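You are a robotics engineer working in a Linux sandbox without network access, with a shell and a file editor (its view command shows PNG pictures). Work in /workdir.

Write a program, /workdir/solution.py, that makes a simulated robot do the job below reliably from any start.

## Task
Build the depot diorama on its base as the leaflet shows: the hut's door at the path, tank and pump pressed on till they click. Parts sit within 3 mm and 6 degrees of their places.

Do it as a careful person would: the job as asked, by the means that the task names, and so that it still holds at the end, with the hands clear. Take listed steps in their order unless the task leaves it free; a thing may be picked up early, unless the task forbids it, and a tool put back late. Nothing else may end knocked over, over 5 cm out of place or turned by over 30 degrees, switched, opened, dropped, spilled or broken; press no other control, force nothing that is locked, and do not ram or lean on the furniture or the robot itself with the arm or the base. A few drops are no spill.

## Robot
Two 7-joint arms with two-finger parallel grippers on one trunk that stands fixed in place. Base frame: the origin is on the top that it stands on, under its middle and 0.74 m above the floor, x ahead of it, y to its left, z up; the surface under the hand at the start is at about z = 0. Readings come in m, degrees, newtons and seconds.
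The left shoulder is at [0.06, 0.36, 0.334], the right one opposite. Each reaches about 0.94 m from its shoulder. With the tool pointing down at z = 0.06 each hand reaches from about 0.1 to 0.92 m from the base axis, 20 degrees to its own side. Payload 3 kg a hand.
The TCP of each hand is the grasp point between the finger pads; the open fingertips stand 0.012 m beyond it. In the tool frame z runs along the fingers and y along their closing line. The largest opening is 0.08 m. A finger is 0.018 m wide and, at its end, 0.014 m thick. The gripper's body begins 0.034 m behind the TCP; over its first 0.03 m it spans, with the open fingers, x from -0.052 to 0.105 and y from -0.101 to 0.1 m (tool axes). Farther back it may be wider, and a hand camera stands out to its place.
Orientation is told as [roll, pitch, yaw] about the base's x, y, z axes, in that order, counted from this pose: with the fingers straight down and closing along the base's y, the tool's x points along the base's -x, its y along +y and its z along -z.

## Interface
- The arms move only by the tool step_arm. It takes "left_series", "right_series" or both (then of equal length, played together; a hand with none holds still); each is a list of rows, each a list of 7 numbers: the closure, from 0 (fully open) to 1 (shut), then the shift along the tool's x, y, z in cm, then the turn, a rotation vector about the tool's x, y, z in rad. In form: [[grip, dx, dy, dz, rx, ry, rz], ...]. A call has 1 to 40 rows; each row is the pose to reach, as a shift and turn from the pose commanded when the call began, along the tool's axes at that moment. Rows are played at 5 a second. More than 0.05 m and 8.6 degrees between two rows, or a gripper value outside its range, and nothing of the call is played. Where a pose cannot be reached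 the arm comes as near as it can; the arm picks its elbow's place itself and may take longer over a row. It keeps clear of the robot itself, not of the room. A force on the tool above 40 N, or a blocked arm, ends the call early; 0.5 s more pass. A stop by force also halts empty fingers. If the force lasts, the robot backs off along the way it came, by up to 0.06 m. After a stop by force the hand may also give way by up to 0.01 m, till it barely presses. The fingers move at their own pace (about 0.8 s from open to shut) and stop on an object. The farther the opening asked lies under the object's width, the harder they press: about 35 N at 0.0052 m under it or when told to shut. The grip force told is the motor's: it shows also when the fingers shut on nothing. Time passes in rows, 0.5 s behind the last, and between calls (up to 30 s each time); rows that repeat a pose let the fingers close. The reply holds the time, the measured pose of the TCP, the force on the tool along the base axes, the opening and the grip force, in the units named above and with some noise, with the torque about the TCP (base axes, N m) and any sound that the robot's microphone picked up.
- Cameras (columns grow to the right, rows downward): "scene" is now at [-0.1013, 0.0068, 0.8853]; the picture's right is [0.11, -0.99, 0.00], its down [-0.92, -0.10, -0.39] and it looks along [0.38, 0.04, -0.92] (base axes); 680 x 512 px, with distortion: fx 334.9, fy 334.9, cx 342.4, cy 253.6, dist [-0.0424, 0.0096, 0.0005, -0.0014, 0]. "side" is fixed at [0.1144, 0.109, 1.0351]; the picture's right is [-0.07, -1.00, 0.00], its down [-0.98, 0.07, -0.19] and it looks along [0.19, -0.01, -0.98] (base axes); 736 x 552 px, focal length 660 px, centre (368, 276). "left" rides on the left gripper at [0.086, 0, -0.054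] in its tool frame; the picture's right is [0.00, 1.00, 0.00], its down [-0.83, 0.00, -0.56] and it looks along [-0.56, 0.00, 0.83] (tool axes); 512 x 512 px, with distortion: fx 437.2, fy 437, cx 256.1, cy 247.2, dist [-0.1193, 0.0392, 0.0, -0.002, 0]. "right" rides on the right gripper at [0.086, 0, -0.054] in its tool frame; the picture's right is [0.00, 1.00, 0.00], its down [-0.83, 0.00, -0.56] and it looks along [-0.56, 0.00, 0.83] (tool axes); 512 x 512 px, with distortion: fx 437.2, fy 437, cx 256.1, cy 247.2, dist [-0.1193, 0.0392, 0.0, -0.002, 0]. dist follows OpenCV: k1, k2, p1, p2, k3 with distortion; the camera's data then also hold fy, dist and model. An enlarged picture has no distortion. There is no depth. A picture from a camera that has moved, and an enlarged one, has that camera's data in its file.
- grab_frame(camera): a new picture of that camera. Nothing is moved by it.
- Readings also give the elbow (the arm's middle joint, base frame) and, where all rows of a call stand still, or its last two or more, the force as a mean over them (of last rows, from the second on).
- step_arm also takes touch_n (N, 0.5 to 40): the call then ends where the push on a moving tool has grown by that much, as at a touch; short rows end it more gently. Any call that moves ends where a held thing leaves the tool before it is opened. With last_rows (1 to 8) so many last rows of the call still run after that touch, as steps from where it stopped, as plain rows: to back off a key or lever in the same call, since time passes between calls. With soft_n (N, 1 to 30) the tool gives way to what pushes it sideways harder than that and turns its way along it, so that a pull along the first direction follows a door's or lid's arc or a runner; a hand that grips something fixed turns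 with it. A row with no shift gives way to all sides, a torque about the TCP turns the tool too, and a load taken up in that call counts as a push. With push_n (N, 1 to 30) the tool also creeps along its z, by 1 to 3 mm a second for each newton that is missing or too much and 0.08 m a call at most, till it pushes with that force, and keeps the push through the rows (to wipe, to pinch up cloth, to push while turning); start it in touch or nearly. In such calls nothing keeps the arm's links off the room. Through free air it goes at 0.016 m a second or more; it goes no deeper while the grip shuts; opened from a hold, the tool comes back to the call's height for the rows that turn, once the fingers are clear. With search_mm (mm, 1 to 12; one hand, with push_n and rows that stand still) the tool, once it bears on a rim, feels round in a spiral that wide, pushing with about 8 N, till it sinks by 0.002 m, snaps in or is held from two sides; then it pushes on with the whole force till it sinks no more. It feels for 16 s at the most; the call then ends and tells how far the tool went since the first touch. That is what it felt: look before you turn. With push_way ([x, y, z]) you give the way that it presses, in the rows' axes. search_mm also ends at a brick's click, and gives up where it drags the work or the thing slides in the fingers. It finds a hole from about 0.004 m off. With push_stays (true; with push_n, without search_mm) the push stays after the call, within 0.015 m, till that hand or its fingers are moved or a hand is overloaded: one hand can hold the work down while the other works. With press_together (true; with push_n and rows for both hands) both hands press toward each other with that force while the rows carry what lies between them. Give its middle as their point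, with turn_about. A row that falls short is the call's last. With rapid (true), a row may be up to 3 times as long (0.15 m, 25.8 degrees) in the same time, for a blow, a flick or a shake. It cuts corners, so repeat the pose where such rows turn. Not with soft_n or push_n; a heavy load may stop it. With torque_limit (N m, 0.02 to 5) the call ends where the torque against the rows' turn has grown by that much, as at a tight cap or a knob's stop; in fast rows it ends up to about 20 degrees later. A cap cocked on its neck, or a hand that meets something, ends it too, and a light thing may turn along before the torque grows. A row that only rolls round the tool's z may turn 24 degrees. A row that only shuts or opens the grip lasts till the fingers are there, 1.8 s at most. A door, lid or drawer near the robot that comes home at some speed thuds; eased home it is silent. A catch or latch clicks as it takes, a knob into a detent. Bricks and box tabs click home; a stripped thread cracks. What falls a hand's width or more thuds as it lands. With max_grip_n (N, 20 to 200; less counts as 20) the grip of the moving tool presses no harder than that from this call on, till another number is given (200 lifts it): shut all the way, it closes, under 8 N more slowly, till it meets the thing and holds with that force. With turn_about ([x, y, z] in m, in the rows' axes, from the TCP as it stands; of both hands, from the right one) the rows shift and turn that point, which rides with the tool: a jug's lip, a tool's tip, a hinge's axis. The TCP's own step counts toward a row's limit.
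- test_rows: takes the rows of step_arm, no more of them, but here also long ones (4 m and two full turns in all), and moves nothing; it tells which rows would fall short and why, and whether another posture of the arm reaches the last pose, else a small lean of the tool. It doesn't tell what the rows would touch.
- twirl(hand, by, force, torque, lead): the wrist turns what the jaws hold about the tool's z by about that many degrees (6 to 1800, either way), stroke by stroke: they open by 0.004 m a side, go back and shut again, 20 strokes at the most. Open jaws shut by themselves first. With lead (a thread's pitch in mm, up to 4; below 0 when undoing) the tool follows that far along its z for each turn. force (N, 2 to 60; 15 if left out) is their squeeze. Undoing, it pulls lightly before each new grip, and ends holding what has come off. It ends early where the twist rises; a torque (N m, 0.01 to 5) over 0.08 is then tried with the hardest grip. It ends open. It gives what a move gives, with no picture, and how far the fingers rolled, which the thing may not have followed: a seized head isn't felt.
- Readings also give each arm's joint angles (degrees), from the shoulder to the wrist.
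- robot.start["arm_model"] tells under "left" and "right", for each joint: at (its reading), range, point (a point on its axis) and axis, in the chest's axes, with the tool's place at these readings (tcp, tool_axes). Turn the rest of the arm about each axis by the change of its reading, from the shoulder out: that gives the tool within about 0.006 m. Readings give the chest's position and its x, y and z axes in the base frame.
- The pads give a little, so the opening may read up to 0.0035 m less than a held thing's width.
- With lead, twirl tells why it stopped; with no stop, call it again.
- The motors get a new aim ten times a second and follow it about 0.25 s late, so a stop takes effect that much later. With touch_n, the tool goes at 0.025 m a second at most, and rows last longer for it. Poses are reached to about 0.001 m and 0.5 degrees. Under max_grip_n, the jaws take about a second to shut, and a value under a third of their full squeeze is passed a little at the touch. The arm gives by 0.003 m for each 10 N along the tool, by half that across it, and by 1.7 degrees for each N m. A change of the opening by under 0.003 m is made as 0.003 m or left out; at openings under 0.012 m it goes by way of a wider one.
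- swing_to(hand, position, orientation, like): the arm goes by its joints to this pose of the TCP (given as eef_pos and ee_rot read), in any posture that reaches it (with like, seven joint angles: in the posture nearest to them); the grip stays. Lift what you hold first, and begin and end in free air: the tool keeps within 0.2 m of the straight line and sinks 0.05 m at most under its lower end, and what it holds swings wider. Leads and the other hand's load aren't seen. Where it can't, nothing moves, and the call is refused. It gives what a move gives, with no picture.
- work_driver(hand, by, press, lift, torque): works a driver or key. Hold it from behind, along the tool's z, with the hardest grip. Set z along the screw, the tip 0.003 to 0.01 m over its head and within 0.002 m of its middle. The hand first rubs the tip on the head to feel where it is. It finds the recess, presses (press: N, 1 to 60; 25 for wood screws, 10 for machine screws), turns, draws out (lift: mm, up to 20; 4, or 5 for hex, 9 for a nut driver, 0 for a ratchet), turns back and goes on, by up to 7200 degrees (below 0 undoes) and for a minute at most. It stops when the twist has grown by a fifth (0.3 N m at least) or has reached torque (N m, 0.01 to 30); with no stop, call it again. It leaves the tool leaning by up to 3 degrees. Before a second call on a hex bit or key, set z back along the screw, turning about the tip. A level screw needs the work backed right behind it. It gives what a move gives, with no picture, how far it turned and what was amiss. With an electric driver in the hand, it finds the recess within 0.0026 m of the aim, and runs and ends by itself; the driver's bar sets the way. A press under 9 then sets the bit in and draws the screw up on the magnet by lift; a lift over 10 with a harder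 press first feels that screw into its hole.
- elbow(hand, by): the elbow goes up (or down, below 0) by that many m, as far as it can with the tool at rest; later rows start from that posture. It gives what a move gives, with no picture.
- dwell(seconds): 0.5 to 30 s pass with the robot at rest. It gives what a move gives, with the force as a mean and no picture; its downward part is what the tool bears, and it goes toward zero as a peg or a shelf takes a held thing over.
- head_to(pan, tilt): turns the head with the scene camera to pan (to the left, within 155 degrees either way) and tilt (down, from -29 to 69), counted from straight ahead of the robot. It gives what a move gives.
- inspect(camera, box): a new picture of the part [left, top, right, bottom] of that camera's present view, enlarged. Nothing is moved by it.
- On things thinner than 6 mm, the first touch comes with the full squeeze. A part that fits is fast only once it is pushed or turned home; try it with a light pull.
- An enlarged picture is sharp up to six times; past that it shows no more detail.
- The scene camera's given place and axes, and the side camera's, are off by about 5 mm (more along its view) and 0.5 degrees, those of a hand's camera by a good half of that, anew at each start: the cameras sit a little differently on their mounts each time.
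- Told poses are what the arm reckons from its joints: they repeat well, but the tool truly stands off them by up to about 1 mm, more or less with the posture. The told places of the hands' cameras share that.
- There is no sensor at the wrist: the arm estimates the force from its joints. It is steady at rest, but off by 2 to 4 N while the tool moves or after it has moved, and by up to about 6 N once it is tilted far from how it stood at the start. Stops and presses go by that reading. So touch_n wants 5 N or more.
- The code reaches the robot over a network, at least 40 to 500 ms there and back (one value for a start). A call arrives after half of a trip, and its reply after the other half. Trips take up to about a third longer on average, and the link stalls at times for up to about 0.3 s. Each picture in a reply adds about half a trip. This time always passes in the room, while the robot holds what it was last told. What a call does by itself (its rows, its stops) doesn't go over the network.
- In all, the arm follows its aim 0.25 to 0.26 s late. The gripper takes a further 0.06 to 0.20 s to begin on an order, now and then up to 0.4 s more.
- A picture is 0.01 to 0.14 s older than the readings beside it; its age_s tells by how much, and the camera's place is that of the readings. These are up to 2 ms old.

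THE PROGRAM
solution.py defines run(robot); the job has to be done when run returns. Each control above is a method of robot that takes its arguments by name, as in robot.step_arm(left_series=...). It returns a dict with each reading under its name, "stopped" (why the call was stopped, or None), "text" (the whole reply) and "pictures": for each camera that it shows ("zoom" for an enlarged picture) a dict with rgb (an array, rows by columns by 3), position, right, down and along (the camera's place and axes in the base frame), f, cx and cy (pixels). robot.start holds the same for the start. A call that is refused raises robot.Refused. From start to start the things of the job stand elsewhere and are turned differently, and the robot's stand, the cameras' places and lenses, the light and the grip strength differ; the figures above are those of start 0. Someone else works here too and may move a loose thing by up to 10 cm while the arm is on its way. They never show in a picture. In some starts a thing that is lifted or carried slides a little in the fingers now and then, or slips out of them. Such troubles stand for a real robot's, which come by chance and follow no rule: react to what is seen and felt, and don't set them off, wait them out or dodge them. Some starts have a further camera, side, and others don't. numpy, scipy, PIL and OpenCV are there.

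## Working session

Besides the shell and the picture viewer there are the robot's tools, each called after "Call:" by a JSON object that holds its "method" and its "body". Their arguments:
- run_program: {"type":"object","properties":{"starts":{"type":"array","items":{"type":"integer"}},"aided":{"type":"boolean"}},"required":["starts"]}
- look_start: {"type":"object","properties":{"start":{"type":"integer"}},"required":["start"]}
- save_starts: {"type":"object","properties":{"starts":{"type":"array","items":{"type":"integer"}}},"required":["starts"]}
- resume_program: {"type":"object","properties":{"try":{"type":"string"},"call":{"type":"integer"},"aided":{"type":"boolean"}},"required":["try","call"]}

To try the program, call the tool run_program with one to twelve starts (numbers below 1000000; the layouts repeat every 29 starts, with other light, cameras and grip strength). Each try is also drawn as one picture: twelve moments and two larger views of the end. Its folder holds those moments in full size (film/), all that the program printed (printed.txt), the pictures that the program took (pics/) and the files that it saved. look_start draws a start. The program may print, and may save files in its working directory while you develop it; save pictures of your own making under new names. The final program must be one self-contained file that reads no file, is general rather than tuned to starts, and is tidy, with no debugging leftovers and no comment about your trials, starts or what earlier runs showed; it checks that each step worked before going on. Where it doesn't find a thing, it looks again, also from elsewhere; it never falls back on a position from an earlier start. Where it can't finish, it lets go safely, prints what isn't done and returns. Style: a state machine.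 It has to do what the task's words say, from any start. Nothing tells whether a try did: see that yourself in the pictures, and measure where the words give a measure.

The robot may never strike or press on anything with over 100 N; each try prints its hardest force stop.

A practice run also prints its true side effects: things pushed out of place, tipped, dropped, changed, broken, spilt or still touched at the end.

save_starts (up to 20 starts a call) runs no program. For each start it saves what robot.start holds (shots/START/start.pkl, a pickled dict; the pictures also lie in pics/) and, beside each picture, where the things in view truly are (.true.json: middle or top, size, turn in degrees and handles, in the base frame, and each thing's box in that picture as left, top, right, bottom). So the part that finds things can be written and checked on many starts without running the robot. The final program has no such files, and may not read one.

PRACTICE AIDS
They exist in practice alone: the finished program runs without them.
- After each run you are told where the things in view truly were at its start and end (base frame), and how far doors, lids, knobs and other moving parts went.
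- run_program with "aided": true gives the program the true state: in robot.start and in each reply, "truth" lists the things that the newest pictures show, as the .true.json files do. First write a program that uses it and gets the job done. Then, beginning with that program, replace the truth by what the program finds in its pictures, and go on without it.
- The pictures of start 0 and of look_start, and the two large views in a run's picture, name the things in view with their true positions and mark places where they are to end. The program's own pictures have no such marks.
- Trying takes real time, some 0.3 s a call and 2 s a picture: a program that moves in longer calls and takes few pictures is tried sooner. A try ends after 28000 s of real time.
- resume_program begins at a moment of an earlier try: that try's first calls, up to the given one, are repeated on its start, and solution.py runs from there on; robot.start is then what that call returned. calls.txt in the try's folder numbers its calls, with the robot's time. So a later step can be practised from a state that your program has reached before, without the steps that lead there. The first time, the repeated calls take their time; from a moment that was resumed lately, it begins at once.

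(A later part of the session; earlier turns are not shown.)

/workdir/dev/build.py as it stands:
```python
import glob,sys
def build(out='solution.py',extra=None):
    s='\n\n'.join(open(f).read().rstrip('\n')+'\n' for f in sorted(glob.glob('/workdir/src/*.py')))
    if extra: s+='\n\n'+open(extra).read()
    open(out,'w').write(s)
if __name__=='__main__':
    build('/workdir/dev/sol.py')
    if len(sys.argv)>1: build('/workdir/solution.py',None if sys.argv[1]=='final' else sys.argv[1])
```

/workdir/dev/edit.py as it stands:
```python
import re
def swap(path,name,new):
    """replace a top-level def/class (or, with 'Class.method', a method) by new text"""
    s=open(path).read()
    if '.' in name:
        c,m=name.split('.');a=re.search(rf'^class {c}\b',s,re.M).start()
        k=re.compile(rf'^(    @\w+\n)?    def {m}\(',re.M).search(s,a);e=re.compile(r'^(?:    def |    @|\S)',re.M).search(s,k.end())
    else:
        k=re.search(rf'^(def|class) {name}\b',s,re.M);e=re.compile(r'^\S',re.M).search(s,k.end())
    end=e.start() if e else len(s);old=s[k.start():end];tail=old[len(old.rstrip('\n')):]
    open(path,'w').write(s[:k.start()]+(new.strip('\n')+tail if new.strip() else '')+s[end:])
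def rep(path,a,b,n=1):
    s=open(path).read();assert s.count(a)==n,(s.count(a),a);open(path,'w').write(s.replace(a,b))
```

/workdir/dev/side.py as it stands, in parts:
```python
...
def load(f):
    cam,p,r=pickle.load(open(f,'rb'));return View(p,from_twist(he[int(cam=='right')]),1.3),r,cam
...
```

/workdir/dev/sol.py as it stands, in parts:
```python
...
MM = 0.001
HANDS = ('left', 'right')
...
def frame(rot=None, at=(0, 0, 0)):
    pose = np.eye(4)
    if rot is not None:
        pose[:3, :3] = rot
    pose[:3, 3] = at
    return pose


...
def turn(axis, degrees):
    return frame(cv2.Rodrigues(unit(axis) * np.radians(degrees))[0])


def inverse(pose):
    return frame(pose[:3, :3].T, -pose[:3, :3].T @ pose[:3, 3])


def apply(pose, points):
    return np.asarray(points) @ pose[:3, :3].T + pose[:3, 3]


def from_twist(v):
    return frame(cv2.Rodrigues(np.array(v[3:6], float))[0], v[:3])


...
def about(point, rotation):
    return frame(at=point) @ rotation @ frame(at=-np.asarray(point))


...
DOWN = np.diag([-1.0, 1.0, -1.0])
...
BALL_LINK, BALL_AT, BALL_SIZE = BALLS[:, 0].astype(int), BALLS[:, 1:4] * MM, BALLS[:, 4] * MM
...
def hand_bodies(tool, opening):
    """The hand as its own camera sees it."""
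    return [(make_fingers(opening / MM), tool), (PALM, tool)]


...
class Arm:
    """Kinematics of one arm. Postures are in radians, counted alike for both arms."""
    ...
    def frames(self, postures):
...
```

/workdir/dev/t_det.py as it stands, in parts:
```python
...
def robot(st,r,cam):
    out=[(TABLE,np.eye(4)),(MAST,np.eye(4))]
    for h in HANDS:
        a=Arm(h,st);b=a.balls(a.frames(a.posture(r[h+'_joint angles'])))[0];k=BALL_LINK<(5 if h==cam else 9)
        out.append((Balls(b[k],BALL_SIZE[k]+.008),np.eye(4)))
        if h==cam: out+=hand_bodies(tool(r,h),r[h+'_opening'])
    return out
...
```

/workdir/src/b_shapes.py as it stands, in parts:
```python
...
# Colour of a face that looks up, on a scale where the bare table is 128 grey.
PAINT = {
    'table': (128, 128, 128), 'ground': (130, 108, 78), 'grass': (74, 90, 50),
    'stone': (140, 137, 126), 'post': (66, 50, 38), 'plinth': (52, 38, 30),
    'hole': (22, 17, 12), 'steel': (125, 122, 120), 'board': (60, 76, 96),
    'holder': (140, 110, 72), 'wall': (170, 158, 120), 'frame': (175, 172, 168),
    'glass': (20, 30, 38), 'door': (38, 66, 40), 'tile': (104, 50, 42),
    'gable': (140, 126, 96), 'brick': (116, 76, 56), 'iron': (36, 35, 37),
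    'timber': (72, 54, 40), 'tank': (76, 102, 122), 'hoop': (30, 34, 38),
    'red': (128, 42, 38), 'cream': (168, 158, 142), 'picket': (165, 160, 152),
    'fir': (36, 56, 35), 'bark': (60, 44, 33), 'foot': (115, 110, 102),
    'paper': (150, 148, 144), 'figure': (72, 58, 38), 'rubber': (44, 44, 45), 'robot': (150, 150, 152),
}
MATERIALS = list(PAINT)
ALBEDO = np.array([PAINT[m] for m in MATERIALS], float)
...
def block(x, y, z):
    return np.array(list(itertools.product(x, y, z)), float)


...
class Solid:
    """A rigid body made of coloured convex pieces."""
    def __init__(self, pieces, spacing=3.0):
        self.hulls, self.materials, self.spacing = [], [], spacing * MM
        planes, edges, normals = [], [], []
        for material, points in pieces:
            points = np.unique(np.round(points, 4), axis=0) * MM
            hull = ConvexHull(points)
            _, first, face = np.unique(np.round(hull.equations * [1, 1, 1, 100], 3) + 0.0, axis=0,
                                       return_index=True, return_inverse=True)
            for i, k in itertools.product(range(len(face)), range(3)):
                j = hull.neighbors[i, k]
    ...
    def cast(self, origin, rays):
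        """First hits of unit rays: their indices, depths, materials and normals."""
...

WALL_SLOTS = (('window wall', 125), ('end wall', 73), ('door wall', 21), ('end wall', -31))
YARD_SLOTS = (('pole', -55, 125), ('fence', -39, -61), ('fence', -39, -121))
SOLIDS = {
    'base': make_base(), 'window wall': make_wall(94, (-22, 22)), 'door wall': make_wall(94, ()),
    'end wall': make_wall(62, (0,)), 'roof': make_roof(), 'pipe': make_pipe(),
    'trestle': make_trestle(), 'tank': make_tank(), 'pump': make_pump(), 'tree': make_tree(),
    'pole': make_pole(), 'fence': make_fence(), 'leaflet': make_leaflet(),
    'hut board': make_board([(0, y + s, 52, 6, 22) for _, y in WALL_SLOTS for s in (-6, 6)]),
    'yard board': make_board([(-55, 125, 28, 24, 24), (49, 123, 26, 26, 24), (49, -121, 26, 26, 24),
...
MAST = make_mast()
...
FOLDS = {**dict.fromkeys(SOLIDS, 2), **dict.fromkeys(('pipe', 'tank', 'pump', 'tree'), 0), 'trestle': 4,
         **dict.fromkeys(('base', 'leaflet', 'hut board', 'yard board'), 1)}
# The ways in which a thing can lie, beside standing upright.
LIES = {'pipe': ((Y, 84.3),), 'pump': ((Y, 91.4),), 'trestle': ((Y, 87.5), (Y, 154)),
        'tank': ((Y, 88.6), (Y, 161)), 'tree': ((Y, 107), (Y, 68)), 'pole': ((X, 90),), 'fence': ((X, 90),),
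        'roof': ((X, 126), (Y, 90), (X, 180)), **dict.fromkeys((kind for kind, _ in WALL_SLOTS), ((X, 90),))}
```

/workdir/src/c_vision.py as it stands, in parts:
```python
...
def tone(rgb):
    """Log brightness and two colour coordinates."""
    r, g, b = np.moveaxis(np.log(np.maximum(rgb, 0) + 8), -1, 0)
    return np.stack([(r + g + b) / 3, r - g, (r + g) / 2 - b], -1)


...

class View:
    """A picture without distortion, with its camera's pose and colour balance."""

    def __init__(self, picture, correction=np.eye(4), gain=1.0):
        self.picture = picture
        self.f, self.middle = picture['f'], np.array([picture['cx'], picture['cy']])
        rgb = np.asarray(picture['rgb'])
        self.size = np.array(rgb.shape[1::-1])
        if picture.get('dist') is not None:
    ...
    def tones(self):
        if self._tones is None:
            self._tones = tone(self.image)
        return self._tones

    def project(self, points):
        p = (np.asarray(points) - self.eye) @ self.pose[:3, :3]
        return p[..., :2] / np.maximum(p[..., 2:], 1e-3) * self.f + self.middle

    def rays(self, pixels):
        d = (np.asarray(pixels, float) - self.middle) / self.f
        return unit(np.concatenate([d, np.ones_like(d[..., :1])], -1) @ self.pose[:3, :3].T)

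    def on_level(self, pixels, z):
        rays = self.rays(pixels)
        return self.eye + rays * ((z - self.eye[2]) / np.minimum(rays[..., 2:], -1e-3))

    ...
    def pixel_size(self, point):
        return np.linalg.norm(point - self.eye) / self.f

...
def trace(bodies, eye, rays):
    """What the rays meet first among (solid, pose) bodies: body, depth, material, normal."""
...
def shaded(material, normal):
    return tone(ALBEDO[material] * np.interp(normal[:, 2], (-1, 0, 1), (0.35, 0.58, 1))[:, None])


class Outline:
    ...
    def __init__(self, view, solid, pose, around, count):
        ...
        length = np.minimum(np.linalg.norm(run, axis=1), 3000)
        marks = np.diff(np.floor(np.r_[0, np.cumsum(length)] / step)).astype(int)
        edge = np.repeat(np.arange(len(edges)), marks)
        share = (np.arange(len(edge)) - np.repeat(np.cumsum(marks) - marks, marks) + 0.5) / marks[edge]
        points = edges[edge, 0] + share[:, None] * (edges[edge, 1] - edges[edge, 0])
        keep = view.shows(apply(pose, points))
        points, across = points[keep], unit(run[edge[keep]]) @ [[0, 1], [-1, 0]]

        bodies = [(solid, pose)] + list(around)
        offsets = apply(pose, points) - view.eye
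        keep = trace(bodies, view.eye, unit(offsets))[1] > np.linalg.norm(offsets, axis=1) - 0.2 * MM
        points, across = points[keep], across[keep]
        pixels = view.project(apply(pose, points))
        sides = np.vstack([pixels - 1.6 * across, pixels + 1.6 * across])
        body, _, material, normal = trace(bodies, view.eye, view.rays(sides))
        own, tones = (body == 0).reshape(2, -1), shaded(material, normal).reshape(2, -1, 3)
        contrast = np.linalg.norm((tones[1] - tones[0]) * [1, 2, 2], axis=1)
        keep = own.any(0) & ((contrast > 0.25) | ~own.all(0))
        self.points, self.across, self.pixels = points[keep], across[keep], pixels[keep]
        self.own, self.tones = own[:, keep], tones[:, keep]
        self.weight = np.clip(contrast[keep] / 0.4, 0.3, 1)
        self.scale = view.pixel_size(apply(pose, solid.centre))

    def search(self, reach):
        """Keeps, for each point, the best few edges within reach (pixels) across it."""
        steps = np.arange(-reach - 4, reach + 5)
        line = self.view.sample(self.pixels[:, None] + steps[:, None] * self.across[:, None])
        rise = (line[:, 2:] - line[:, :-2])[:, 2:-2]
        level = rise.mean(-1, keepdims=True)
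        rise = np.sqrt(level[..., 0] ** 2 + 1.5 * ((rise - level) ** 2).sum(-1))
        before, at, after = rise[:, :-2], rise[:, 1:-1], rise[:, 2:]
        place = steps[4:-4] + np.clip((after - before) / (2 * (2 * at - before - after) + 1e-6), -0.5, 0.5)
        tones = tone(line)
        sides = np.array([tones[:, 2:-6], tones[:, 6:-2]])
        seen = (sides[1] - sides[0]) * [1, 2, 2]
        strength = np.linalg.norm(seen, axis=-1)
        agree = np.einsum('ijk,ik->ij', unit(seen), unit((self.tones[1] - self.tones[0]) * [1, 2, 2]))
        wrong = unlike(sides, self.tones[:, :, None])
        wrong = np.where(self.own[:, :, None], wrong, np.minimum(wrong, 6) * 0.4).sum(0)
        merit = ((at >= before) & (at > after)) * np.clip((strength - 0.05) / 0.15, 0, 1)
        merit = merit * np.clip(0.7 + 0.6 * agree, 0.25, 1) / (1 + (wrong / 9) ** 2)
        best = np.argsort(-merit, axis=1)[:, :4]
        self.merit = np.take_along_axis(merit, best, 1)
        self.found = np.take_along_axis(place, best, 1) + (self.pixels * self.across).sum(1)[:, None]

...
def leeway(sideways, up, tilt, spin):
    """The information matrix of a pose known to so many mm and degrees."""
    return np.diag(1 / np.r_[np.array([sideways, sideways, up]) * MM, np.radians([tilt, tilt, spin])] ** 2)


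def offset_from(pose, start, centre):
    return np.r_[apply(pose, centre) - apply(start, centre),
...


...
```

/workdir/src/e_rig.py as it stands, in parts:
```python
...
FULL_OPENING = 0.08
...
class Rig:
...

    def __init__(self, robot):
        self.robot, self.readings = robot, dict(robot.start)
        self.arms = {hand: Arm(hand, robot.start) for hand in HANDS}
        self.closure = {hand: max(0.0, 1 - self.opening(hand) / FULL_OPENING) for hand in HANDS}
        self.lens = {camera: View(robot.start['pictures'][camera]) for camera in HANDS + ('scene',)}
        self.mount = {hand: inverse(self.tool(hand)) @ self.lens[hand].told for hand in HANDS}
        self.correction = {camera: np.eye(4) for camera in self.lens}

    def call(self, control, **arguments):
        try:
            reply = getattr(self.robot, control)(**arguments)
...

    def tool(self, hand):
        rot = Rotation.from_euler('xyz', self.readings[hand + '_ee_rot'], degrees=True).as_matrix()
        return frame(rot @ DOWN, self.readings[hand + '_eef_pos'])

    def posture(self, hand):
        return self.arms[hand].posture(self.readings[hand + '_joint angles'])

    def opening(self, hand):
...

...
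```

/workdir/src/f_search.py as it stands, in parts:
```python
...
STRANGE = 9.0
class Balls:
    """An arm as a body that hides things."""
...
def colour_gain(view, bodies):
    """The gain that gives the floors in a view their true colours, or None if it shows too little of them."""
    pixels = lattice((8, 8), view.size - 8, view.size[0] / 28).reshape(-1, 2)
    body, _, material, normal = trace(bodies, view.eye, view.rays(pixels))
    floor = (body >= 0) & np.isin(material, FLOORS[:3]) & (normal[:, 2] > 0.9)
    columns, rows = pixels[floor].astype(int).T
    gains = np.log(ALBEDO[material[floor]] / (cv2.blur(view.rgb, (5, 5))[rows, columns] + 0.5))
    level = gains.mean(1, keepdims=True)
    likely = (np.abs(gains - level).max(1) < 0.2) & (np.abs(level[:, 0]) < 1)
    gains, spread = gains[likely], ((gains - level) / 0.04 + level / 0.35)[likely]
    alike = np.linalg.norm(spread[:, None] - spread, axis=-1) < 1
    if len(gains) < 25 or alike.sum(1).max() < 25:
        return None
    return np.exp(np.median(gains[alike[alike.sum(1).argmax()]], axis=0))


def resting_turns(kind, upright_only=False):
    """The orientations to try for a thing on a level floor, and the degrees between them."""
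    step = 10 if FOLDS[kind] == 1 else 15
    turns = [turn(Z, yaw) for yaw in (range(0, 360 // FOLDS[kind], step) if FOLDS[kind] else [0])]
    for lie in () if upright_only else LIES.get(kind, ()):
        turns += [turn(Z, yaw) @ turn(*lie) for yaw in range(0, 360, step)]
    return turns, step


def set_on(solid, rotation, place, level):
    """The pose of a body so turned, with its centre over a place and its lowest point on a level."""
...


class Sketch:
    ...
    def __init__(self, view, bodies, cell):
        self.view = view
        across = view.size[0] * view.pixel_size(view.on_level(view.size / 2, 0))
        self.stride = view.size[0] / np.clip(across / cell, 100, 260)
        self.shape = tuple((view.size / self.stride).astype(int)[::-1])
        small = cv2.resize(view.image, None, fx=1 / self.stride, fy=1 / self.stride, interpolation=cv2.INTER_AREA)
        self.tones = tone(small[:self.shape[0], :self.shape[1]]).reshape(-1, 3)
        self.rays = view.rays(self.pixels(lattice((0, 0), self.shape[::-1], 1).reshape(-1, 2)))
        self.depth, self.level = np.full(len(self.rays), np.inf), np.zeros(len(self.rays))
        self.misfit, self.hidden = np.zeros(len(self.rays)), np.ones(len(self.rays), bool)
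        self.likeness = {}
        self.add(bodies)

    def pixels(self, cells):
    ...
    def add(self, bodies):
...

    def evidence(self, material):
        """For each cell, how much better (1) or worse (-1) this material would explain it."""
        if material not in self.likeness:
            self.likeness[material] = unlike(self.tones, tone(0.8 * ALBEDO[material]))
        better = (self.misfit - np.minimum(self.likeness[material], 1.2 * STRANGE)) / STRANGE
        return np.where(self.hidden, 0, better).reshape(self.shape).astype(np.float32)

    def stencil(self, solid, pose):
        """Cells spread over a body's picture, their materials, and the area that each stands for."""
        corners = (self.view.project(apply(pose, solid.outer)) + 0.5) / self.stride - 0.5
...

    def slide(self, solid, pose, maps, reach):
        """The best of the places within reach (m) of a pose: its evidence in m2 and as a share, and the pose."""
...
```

```bash
cd /workdir && python3 - <<'E'
import sys,re;sys.path.insert(0,'dev')
from edit import *
p='src/b_shapes.py';s=open(p).read();a=s.index('PAINT = {');b=s.index('MATERIALS =')
s=s[:a]+'''PAINT = {
    'table': (128, 128, 128), 'ground': (123, 103, 75), 'grass': (72, 89, 51),
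    'stone': (130, 126, 120), 'post': (66, 53, 42), 'plinth': (56, 44, 36),
    'hole': (28, 20, 14), 'steel': (118, 114, 110), 'board': (57, 71, 89),
    'holder': (112, 90, 60), 'wall': (168, 157, 128), 'frame': (175, 172, 168),
    'glass': (30, 36, 42), 'door': (42, 68, 45), 'tile': (104, 51, 42),
    'gable': (130, 117, 94), 'brick': (119, 81, 62), 'iron': (36, 36, 38),
    'timber': (74, 60, 50), 'tank': (72, 98, 119), 'hoop': (32, 35, 38),
    'red': (128, 42, 38), 'cream': (168, 158, 142), 'picket': (160, 156, 149),
    'fir': (44, 66, 42), 'bark': (62, 51, 42), 'foot': (110, 106, 98),
    'paper': (185, 180, 175), 'figure': (92, 78, 56), 'rubber': (44, 44, 45), 'robot': (150, 150, 152),
}
'''+s[b:];open(p,'w').write(s)
p='src/c_vision.py'
swap(p,'unlike','''
def unlike(seen, wanted):
    """How far seen tones are from wanted ones, as a sum of squares."""
    strength, hue = np.hypot(wanted[..., 1], wanted[..., 2]), np.arctan2(wanted[..., 1], wanted[..., 2])
    a, b = np.sin(hue), np.cos(hue)
    d = seen - wanted
    return ((d[..., 0] / 0.33) ** 2
            + ((d[..., 1] * a + d[..., 2] * b) / (0.05 + 0.16 * strength)) ** 2
            + ((d[..., 1] * b - d[..., 2] * a) / (0.035 + 0.05 * strength)) ** 2)
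''')
rep(p,"(0.35, 0.58, 1)","(0.4, 0.65, 1)")
rep(p,"wrong = unlike(sides, self.tones[:, :, None])","wrong = 0.45 * unlike(sides, self.tones[:, :, None])")
E
python3 dev/build.py; python3 dev/t_det.py
```

```text
1: base[0] 0.72/0.69 ; yard board[0] 0.69/0.64 e-1; hut board[0] 0.60/0.65 ; (leaflet[0] 0.16/0.12 e656); (leaflet[0] 0.02/0.08 e968); (leaflet[0] 0.05/0.09 e242); (leaflet[1] 0.19/0.19 e617); (tank[1] 0.49/0.26 e304); tree[1] 0.76/0.83 ; trestle[1] 0.83/0.80 ; (pump[1] 0.34/0.24 e292); (pump[1] 0.34/0.21 e288); (pump[1] 0.32/0.26 e310); pipe[1] 0.73/0.56 e290; (tank[2] 0.35/0.04 e846); (tank[2] 0.35/0.19 e818); (tank[2] 0.34/0.06 e814); leaflet[3] 0.09/0.47 e704; pump[3] 0.65/0.87 e21; roof[5] 0.91/0.94 ; (tank[5] 0.40/0.25 e111); (tank[5] 0.36/0.31 e105); (tank[5] 0.30/0.22 e132); (tank[7] 0.17/0.19 e167); (tank[7] 0.16/0.12 e638); 5s
11: base[0] 0.61/0.70 ; yard board[0] 0.65/0.65 ; hut board[0] 0.26/0.60 ; (leaflet[0] 0.10/0.16 e1001); (leaflet[0] 0.22/0.14 e686); leaflet[0] 0.23/0.83 ; tank[1] 0.49/0.36 e254; tree[1] 0.82/0.82 ; trestle[1] 0.77/0.80 ; pump[1] 0.28/0.44 e371; pipe[1] 0.72/0.48 e242; roof[5] 0.86/0.83 e-1; 3s
12: yard board[0] 0.66/0.69 e-1; (leaflet[0] 0.13/0.21 e-1); (leaflet[0] 0.13/0.20 e-1); (leaflet[0] 0.02/0.19 e-1); (leaflet[1] 0.09/0.08 e-1); (leaflet[1] 0.16/0.25 e-1); (leaflet[1] 0.02/0.19 e-1); tank[1] 0.48/0.38 e285; tree[1] 0.74/0.85 ; trestle[1] 0.78/0.84 ; (pump[1] 0.43/0.34 e395); (pump[1] 0.44/0.34 e354); (pump[1] 0.29/0.29 e327); pipe[1] 0.79/0.46 e200; base[2] 0.18/0.85 ; (hut board[2] 0.19/0.01 e-1); (hut board[2] 0.16/0.01 e-1); (leaflet[3] 0.09/0.11 e-1); leaflet[3] 0.09/0.72 e-1; pump[3] 0.63/0.86 ; hut board[7] 0.85/0.73 e-1; roof[7] 0.80/0.87 ; 7s
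18: base[0] 0.73/0.73 ; yard board[0] 0.73/0.68 ; hut board[0] 0.33/0.64 ; leaflet[0] 0.12/0.85 ; tank[1] 0.50/0.45 e364; trestle[1] 0.80/0.90 ; (pump[1] 0.31/0.26 e293); (pump[1] 0.39/0.19 e286); (pump[1] 0.32/0.21 e314); pipe[1] 0.80/0.47 e174; tree[3] 0.83/0.85 ; pump[3] 0.62/0.90 ; roof[5] 0.92/0.83 e-1; 4s
20: base[0] 0.69/0.68 ; yard board[0] 0.68/0.72 e-1; hut board[0] 0.65/0.65 e-1; (leaflet[0] 0.05/0.10 e1032); (leaflet[0] 0.05/0.20 e816); (leaflet[0] 0.03/0.19 e125); (leaflet[1] 0.05/0.19 e724); (leaflet[1] 0.05/0.14 e751); trestle[1] 0.70/0.68 ; (pump[1] 0.29/0.23 e396); (pump[1] 0.32/0.14 e394); (pump[1] 0.22/0.22 e480); pipe[1] 0.82/0.99 ; (leaflet[2] 0.03/0.02 e642); leaflet[3] 0.10/0.78 ; tank[3] 0.48/0.35 e259; tree[3] 0.85/0.86 ; pump[3] 0.49/0.86 ; roof[4] 0.89/0.78 ; 4s
21: base[0] 0.71/0.69 ; yard board[0] 0.70/0.72 e-1; hut board[0] 0.65/0.63 e-1; (leaflet[0] 0.10/0.19 e874); (leaflet[0] 0.16/0.28 e687); (leaflet[0] 0.16/0.17 e130); (leaflet[1] 0.07/0.15 e736); (leaflet[1] 0.04/0.12 e721); roof[1] 0.87/0.87 ; trestle[1] 0.77/0.88 ; pump[1] 0.63/0.87 ; pipe[1] 0.66/0.39 e231; leaflet[3] 0.08/0.86 ; (tank[3] 0.46/0.27 e307); tree[3] 0.73/0.84 ; tank[6] 0.53/0.50 e302; 4s
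24: base[0] 0.74/0.74 ; yard board[0] 0.65/0.69 e-1; hut board[0] 0.39/0.66 ; (leaflet[0] 0.19/0.13 e775); leaflet[0] 0.16/0.81 ; tank[1] 0.46/0.44 e268; trestle[1] 0.82/0.80 ; (pump[1] 0.34/0.25 e347); (pump[1] 0.33/0.21 e353); (pump[1] 0.32/0.22 e356); pipe[1] 0.74/0.49 e385; tree[3] 0.81/0.89 ; pump[3] 0.58/0.89 ; roof[5] 0.90/0.88 ; 4s
25: base[0] 0.56/0.74 ; yard board[0] 0.71/0.68 e-1; leaflet[0] 0.14/0.83 ; tree[1] 0.79/0.86 ; trestle[1] 0.76/0.76 ; pump[1] 0.58/0.82 ; pipe[1] 0.59/0.98 ; hut board[2] 0.20/0.86 e-1; roof[5] 0.74/0.85 ; tank[6] 0.47/0.40 e281; 4s
27: base[0] 0.66/0.71 ; yard board[0] 0.61/0.66 e-1; (hut board[0] 0.21/0.24 e-1); (leaflet[0] 0.19/0.19 e639); leaflet[0] 0.13/0.76 ; tank[1] 0.48/0.39 e212; tree[1] 0.84/0.81 ; trestle[1] 0.57/0.74 ; (pump[1] 0.36/0.25 e338); (pump[1] 0.47/0.23 e345); (pump[1] 0.34/0.24 e240); pipe[1] 0.73/0.55 e435; hut board[2] 0.42/0.86 e-1; pump[3] 0.69/0.93 ; roof[5] 0.85/0.89 ; 4s
5: base[0] 0.60/0.69 ; yard board[0] 0.67/0.68 ; hut board[0] 0.40/0.65 e-1; (leaflet[0] 0.11/0.19 e1028); (leaflet[0] 0.18/0.19 e647); (leaflet[0] 0.07/0.11 e284); (leaflet[1] 0.19/0.10 e597); (leaflet[1] 0.07/0.08 e687); tank[1] 0.49/0.41 e366; tree[1] 0.86/0.82 ; trestle[1] 0.81/0.83 ; (pump[1] 0.38/0.24 e400); (pump[1] 0.36/0.21 e395); (pump[1] 0.35/0.23 e419); pipe[1] 0.61/0.55 e395; pump[2] 0.42/0.88 ; (leaflet[3] 0.08/0.04 e708); (leaflet[3] 0.07/0.25 e41); leaflet[4] 0.12/0.72 ; roof[5] 0.81/0.86 ; 4s
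6: base[0] 0.69/0.66 ; yard board[0] 0.73/0.74 e-1; hut board[0] 0.60/0.61 e-1; (leaflet[0] 0.15/0.20 e914); (leaflet[0] 0.24/0.21 e643); (leaflet[0] 0.10/0.18 e154); (leaflet[1] 0.19/0.14 e605); tank[1] 0.43/0.41 e339; tree[1] 0.81/0.90 ; trestle[1] 0.79/0.78 ; (pump[1] 0.35/0.27 e438); (pump[1] 0.34/0.22 e367); (pump[1] 0.33/0.25 e337); pipe[1] 0.55/0.43 e420; pump[2] 0.15/0.38 e549; (leaflet[3] 0.09/0.10 e707); (leaflet[3] 0.05/0.14 e27); leaflet[4] 0.08/0.72 ; roof[5] 0.82/0.86 ; 4s
9: base[0] 0.72/0.71 ; yard board[0] 0.72/0.68 ; hut board[0] 0.60/0.67 e-1; (leaflet[0] 0.06/0.06 e972); (leaflet[0] 0.05/0.01 e715); (leaflet[0] 0.10/0.17 e66); (leaflet[1] 0.08/0.03 e673); trestle[1] 0.77/0.85 ; (pump[1] 0.29/0.23 e296); (pump[1] 0.29/0.21 e293); (pump[1] 0.32/0.16 e307); (pipe[1] 0.72/0.35 e570); (pipe[1] 0.73/0.34 e577); pipe[1] 0.71/0.44 e596; roof[2] 0.58/0.91 ; (leaflet[3] 0.08/0.18 e699); leaflet[3] 0.07/0.90 ; (tank[3] 0.41/0.29 e215); tank[3] 0.45/0.75 ; tree[3] 0.84/0.82 ; pump[3] 0.66/0.81 ; 4s
```

```bash
cd /workdir && python3 - <<'E'
import sys,re;sys.path.insert(0,'dev')
from edit import *
p='src/b_shapes.py'
rep(p,"""        self.hulls, self.materials, self.spacing = [], [], spacing * MM""","""        self.pieces, self.hulls, self.materials, self.spacing = pieces, [], [], spacing * MM""")
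rep(p,"""WALL_SLOTS = (('window wall', 125), ('end wall', 73), ('door wall', 21), ('end wall', -31))
YARD_SLOTS = (('pole', -55, 125), ('fence', -39, -61), ('fence', -39, -121))
""","""WALLS = ('window wall', 'end wall', 'door wall')
FIXTURES = ('base', 'yard board', 'hut board', 'leaflet')
BOARD_TOP = 8
HOLDERS = {'hut board': (('window wall', 0, 125), ('end wall', 0, 73), ('door wall', 0, 21), ('end wall', 0, -31)),
           'yard board': (('pole', -55, 125), ('fence', -39, -61), ('fence', -39, -121))}
""")
rep(p,"for _, y in WALL_SLOTS for s","for _, _, y in HOLDERS['hut board'] for s")
rep(p,"**dict.fromkeys(('base', 'leaflet', 'hut board', 'yard board'), 1)}","**dict.fromkeys(FIXTURES, 1)}")
rep(p,"**dict.fromkeys((kind for kind, _ in WALL_SLOTS), ((X, 90),))}","""**dict.fromkeys(WALLS, ((X, 90),))}
# What a thing is recognised by: a board with its parts, the leaflet by its lowest figures.
LOOKS = {**SOLIDS, 'leaflet': Solid(SOLIDS['leaflet'].pieces[2:4] + [('paper', block((-92, 168), (-96, -95), (0, 1)))]),
         **{board: Solid(SOLIDS[board].pieces + [(material, points + (x, y, BOARD_TOP)) for kind, x, y in holders
                                                 for material, points in SOLIDS[kind].pieces])
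            for board, holders in HOLDERS.items()}}""")
p='src/c_vision.py'
s=open(p).read();a=s.index('class View:');b=s.index('    def project(self')
s=s[:a]+'''class Camera:
    """What has been learnt of a camera: how it sits on its mount, and its colour cast."""

    def __init__(self, name):
        self.name, self.correction, self.gain = name, np.eye(4), np.ones(3)
        self.doubt = np.linalg.inv(leeway(3, 4, 0.25, 0.25) if name in HANDS else leeway(5, 8, 0.5, 0.5))

    def learn(self, view, solid, fit, true_pose, known):
        """Corrects the mount by a fit of a body whose pose is known, with that information matrix."""
        rot, lever = view.pose[:3, :3], apply(fit.pose, solid.centre) - view.eye
        slopes = np.block([[rot, np.cross(rot.T, lever).T], [np.zeros((3, 3)), rot]])
        noise = 4 * np.linalg.inv(fit.information + leeway(50, 50, 20, 20)) + np.linalg.inv(known)
        trust = self.doubt @ slopes.T @ np.linalg.inv(slopes @ self.doubt @ slopes.T + noise)
        self.correction = self.correction @ from_twist(-trust @ offset_from(fit.pose, true_pose, solid.centre))
        self.doubt = self.doubt - trust @ slopes @ self.doubt


class View:
    """A picture without distortion. Its screens are the parts of the robot that may hide things in it."""

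    def __init__(self, picture, camera):
        self.camera, self.screens = camera, []
        self.f, self.middle = picture['f'], np.array([picture['cx'], picture['cy']])
        rgb = np.asarray(picture['rgb'])
        self.size = np.array(rgb.shape[1::-1])
        if picture.get('dist') is not None:
            lens = np.array([[self.f, 0, self.middle[0]], [0, picture.get('fy', self.f), self.middle[1]], [0, 0, 1]])
            ideal = lens.copy()
            ideal[1, 1] = self.f
            rgb = cv2.undistort(rgb, lens, np.asarray(picture['dist'], float), None, ideal)
        self.rgb = rgb
        axes = np.array([picture['right'], picture['down'], picture['along']]).T
        self.told = frame(Rotation.from_matrix(axes).as_matrix(), picture['position'])
        self.balance(camera.gain)

    def balance(self, gain):
        self.image = cv2.GaussianBlur((self.rgb * gain).astype(np.float32), (0, 0), 0.7)

    @property
    def pose(self):
        return self.told @ self.camera.correction

    @property
    def eye(self):
        return self.pose[:3, 3]

'''+s[b:];open(p,'w').write(s)
rep(p,"bodies = [(solid, pose)] + list(around)","bodies = [(solid, pose)] + list(around) + view.screens")
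rep(p,"""        keep = own.any(0) & ((contrast > 0.25) | ~own.all(0))""","""        keep = own.any(0) & ((contrast > 0.25) | ~own.all(0)) & ~(body > len(around)).reshape(2, -1).any(0)""")
p='src/f_search.py'
swap(p,'Sketch.evidence','''
    def evidence(self, material):
        """For each cell, how much better (to 1) or worse (to -1) this material would explain it."""
        if material not in self.likeness:
            self.likeness[material] = np.minimum.reduce(
                [unlike(self.tones, tone(light * ALBEDO[material])) for light in (0.62, 1)]).clip(0, 1.3 * STRANGE)
        better = (self.misfit - self.likeness[material]) / (self.misfit + self.likeness[material] + 1)
        return np.where(self.hidden, 0, better).reshape(self.shape).astype(np.float32)
''')
swap(p,'Sketch.candidates','''
    def likely_cells(self, solid, rotation, maps, most):
        """Cells that have a body's colours around them, and little else that is strange."""
        def around(cells, width):
            return cv2.blur(cells.astype(np.float32), (width | 1,) * 2, borderType=cv2.BORDER_CONSTANT)

        middle = self.view.on_level(self.view.size / 2, 0)
        width = int(1.6 * solid.radius / self.view.pixel_size(middle) / self.stride) | 1
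        _, materials, area = self.stencil(solid, set_on(solid, rotation, middle, 0))
        votes = np.clip(3 * maps[:, 1:-1, 1:-1] - 0.6, 0, 1)
        shares = np.sqrt(np.bincount(materials) * area) / width
        promise = sum(np.tanh(around(votes[m], width) / shares[m] ** 2) * shares[m] for m in set(materials)) / shares.sum()
        foreign = ((self.misfit >= STRANGE) & ~self.hidden).reshape(self.shape) & (votes.max(0) == 0)
        promise = around(promise * (1 - around(foreign, 2 * width)) ** 2, width // 2)
        for _ in range(most):
            row, column = np.unravel_index(promise.argmax(), self.shape)
            if promise[row, column] < 0.05:
                return
            cv2.circle(promise, (int(column), int(row)), int(0.8 * width), 0, -1)
            yield row, column

    def candidates(self, kind, most=4):
        """Poses in which a thing would explain strange cells; the best first."""
        solid, (turns, step) = LOOKS[kind], resting_turns(kind)
        maps = np.zeros((len(MATERIALS), *np.add(self.shape, 2)), np.float32)
        for material in set(solid.materials):
            maps[material, 1:-1, 1:-1] = self.evidence(material)
        found = []
        for row, column in self.likely_cells(solid, turns[0][0] if kind in FIXTURES else turns[1][0], maps, most):
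            level = self.level.reshape(self.shape)[row, column]
            for lie in turns:
                height = apply(set_on(solid, lie[0], Z, level), solid.centre)[2]
                place = self.view.on_level(self.pixels(np.array([column, row])), height)
                tries = [self.slide(solid, set_on(solid, rotation, place, level), maps, 0.55 * solid.radius)
                         for rotation in lie]
                for _, _, pose in sorted(tries, key=lambda t: -t[0])[:2]:
                    turned = [about(apply(pose, solid.centre), turn(Z, step * k / 3)) @ pose for k in (-1, 0, 1)]
                    found.append(max((self.slide(solid, p, maps, 0.1 * solid.radius) for p in turned), key=lambda t: t[0]))
        return [pose for _, share, pose in sorted(found, key=lambda t: -t[0]) if share > 0.12]
''')
swap(p,'resting_turns','''
def resting_turns(kind):
    """For each way that a thing can rest, the orientations to try; and the degrees between them."""
    if kind == 'leaflet':
        return [[turn(Z, -90 + yaw) for yaw in (0, -10, 10, -20, 20, -30, 30)]], 10
    step = 10 if kind in FIXTURES else 15
    upright = [turn(Z, yaw) for yaw in (range(0, 360 // FOLDS[kind], step) if FOLDS[kind] else [0])]
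    return [upright] + [[turn(Z, yaw) @ turn(*lie) for yaw in range(0, 360, step)] for lie in LIES.get(kind, ())], step
''')
rep(p,"trace(bodies, view.eye, view.rays(pixels))\n    floor","trace(bodies + view.screens, view.eye, view.rays(pixels))\n    floor")
rep(p,"        self.add(bodies)\n","        self.add(bodies + view.screens)\n")
p='src/e_rig.py'
swap(p,'Rig.__init__','''
    def __init__(self, robot):
        self.robot, self.readings = robot, dict(robot.start)
        self.arms = {hand: Arm(hand, robot.start) for hand in HANDS}
        self.closure = {hand: max(0.0, 1 - self.opening(hand) / FULL_OPENING) for hand in HANDS}
        self.cameras = {name: Camera(name) for name in HANDS + ('scene',)}
        self.frames = {name: View(robot.start['pictures'][name], camera) for name, camera in self.cameras.items()}
        self.trim = dict.fromkeys(HANDS, np.eye(4))
        self.mount = {hand: inverse(self.tool(hand)) @ self.frames[hand].told for hand in HANDS}
''')
swap(p,'Rig.tool','''
    def tool(self, hand):
        """The tool's pose by the arm's readings, trimmed to agree with its camera's last picture."""
        rot = Rotation.from_euler('xyz', self.readings[hand + '_ee_rot'], degrees=True).as_matrix()
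        return frame(rot @ DOWN, self.readings[hand + '_eef_pos']) @ self.trim[hand]
''')
swap(p,'Rig.view','''
    def balls(self, hand):
        arm = self.arms[hand]
        return arm.balls(arm.frames(self.posture(hand)))[0]

    def zoom_box(self, name, points):
        whole = self.frames[name]
        if name in HANDS:
            whole.told = self.tool(name) @ self.mount[name]
        pixels = np.clip(whole.project(points), 0, whole.size)
        share = np.clip((np.ptp(pixels, axis=0) / whole.size).max() + 0.04, 0.17, 1)
        half = share * whole.size / 2
        middle = np.clip((pixels.min(0) + pixels.max(0)) / 2, half, whole.size - half)
        return np.r_[middle - half, middle + half].round().astype(int).tolist() if share < 0.85 else None

    def view(self, name, points=None):
        """A new picture; with points, enlarged on them."""
        box = None if points is None else self.zoom_box(name, points)
        if box:
            view = View(self.call('inspect', camera=name, box=box)['pictures']['zoom'], self.cameras[name])
        else:
            view = View(self.call('grab_frame', camera=name)['pictures'][name], self.cameras[name])
            self.frames[name].told = view.told
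        if name in HANDS:
            self.trim[name] = self.trim[name] @ inverse(self.tool(name)) @ view.told @ inverse(self.mount[name])
            view.screens = hand_bodies(self.tool(name), self.opening(name))
        for hand in HANDS:
            shown = BALL_LINK < (5 if hand == name else 9)
            view.screens.append((Balls(self.balls(hand)[shown], BALL_SIZE[shown] + 0.008), np.eye(4)))
        view.screens.append((MAST, np.eye(4)))
        return view
''')
E
python3 - <<'E'
import pickle,numpy as np
d=pickle.load(open('/workdir/runs/010_start18/survey.pkl','rb'))
for c,p,r in d['views'][:3]: print({k:v for k,v in p.items() if k!='rgb'})
E
```

```text
{'position': array([-0.0977,  0.0244,  0.892 ]), 'right': array([ 0.3644, -0.9312,  0.    ]), 'down': array([-0.8167, -0.3195, -0.4806]), 'along': array([ 0.4475,  0.1751, -0.8769]), 'f': 294.0, 'cx': 342.4, 'cy': 253.6, 'fy': 294.0, 'dist': array([-0.0424,  0.0096,  0.0005, -0.0014,  0.    ]), 'model': 'radial', 'age_s': 0.03}
{'position': array([-0.0977,  0.0244,  0.892 ]), 'right': array([ 0.3644, -0.9312,  0.    ]), 'down': array([-0.8166, -0.3196, -0.4806]), 'along': array([ 0.4475,  0.1751, -0.8769]), 'f': 725.7, 'cx': 261.6, 'cy': 55.1, 'age_s': 0.043}
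{'position': array([-0.0977,  0.0244,  0.892 ]), 'right': array([ 0.3645, -0.9312,  0.    ]), 'down': array([-0.8166, -0.3196, -0.4806]), 'along': array([ 0.4475,  0.1752, -0.8769]), 'f': 848.6, 'cx': 627.4, 'cy': 172.6, 'age_s': 0.03}
```

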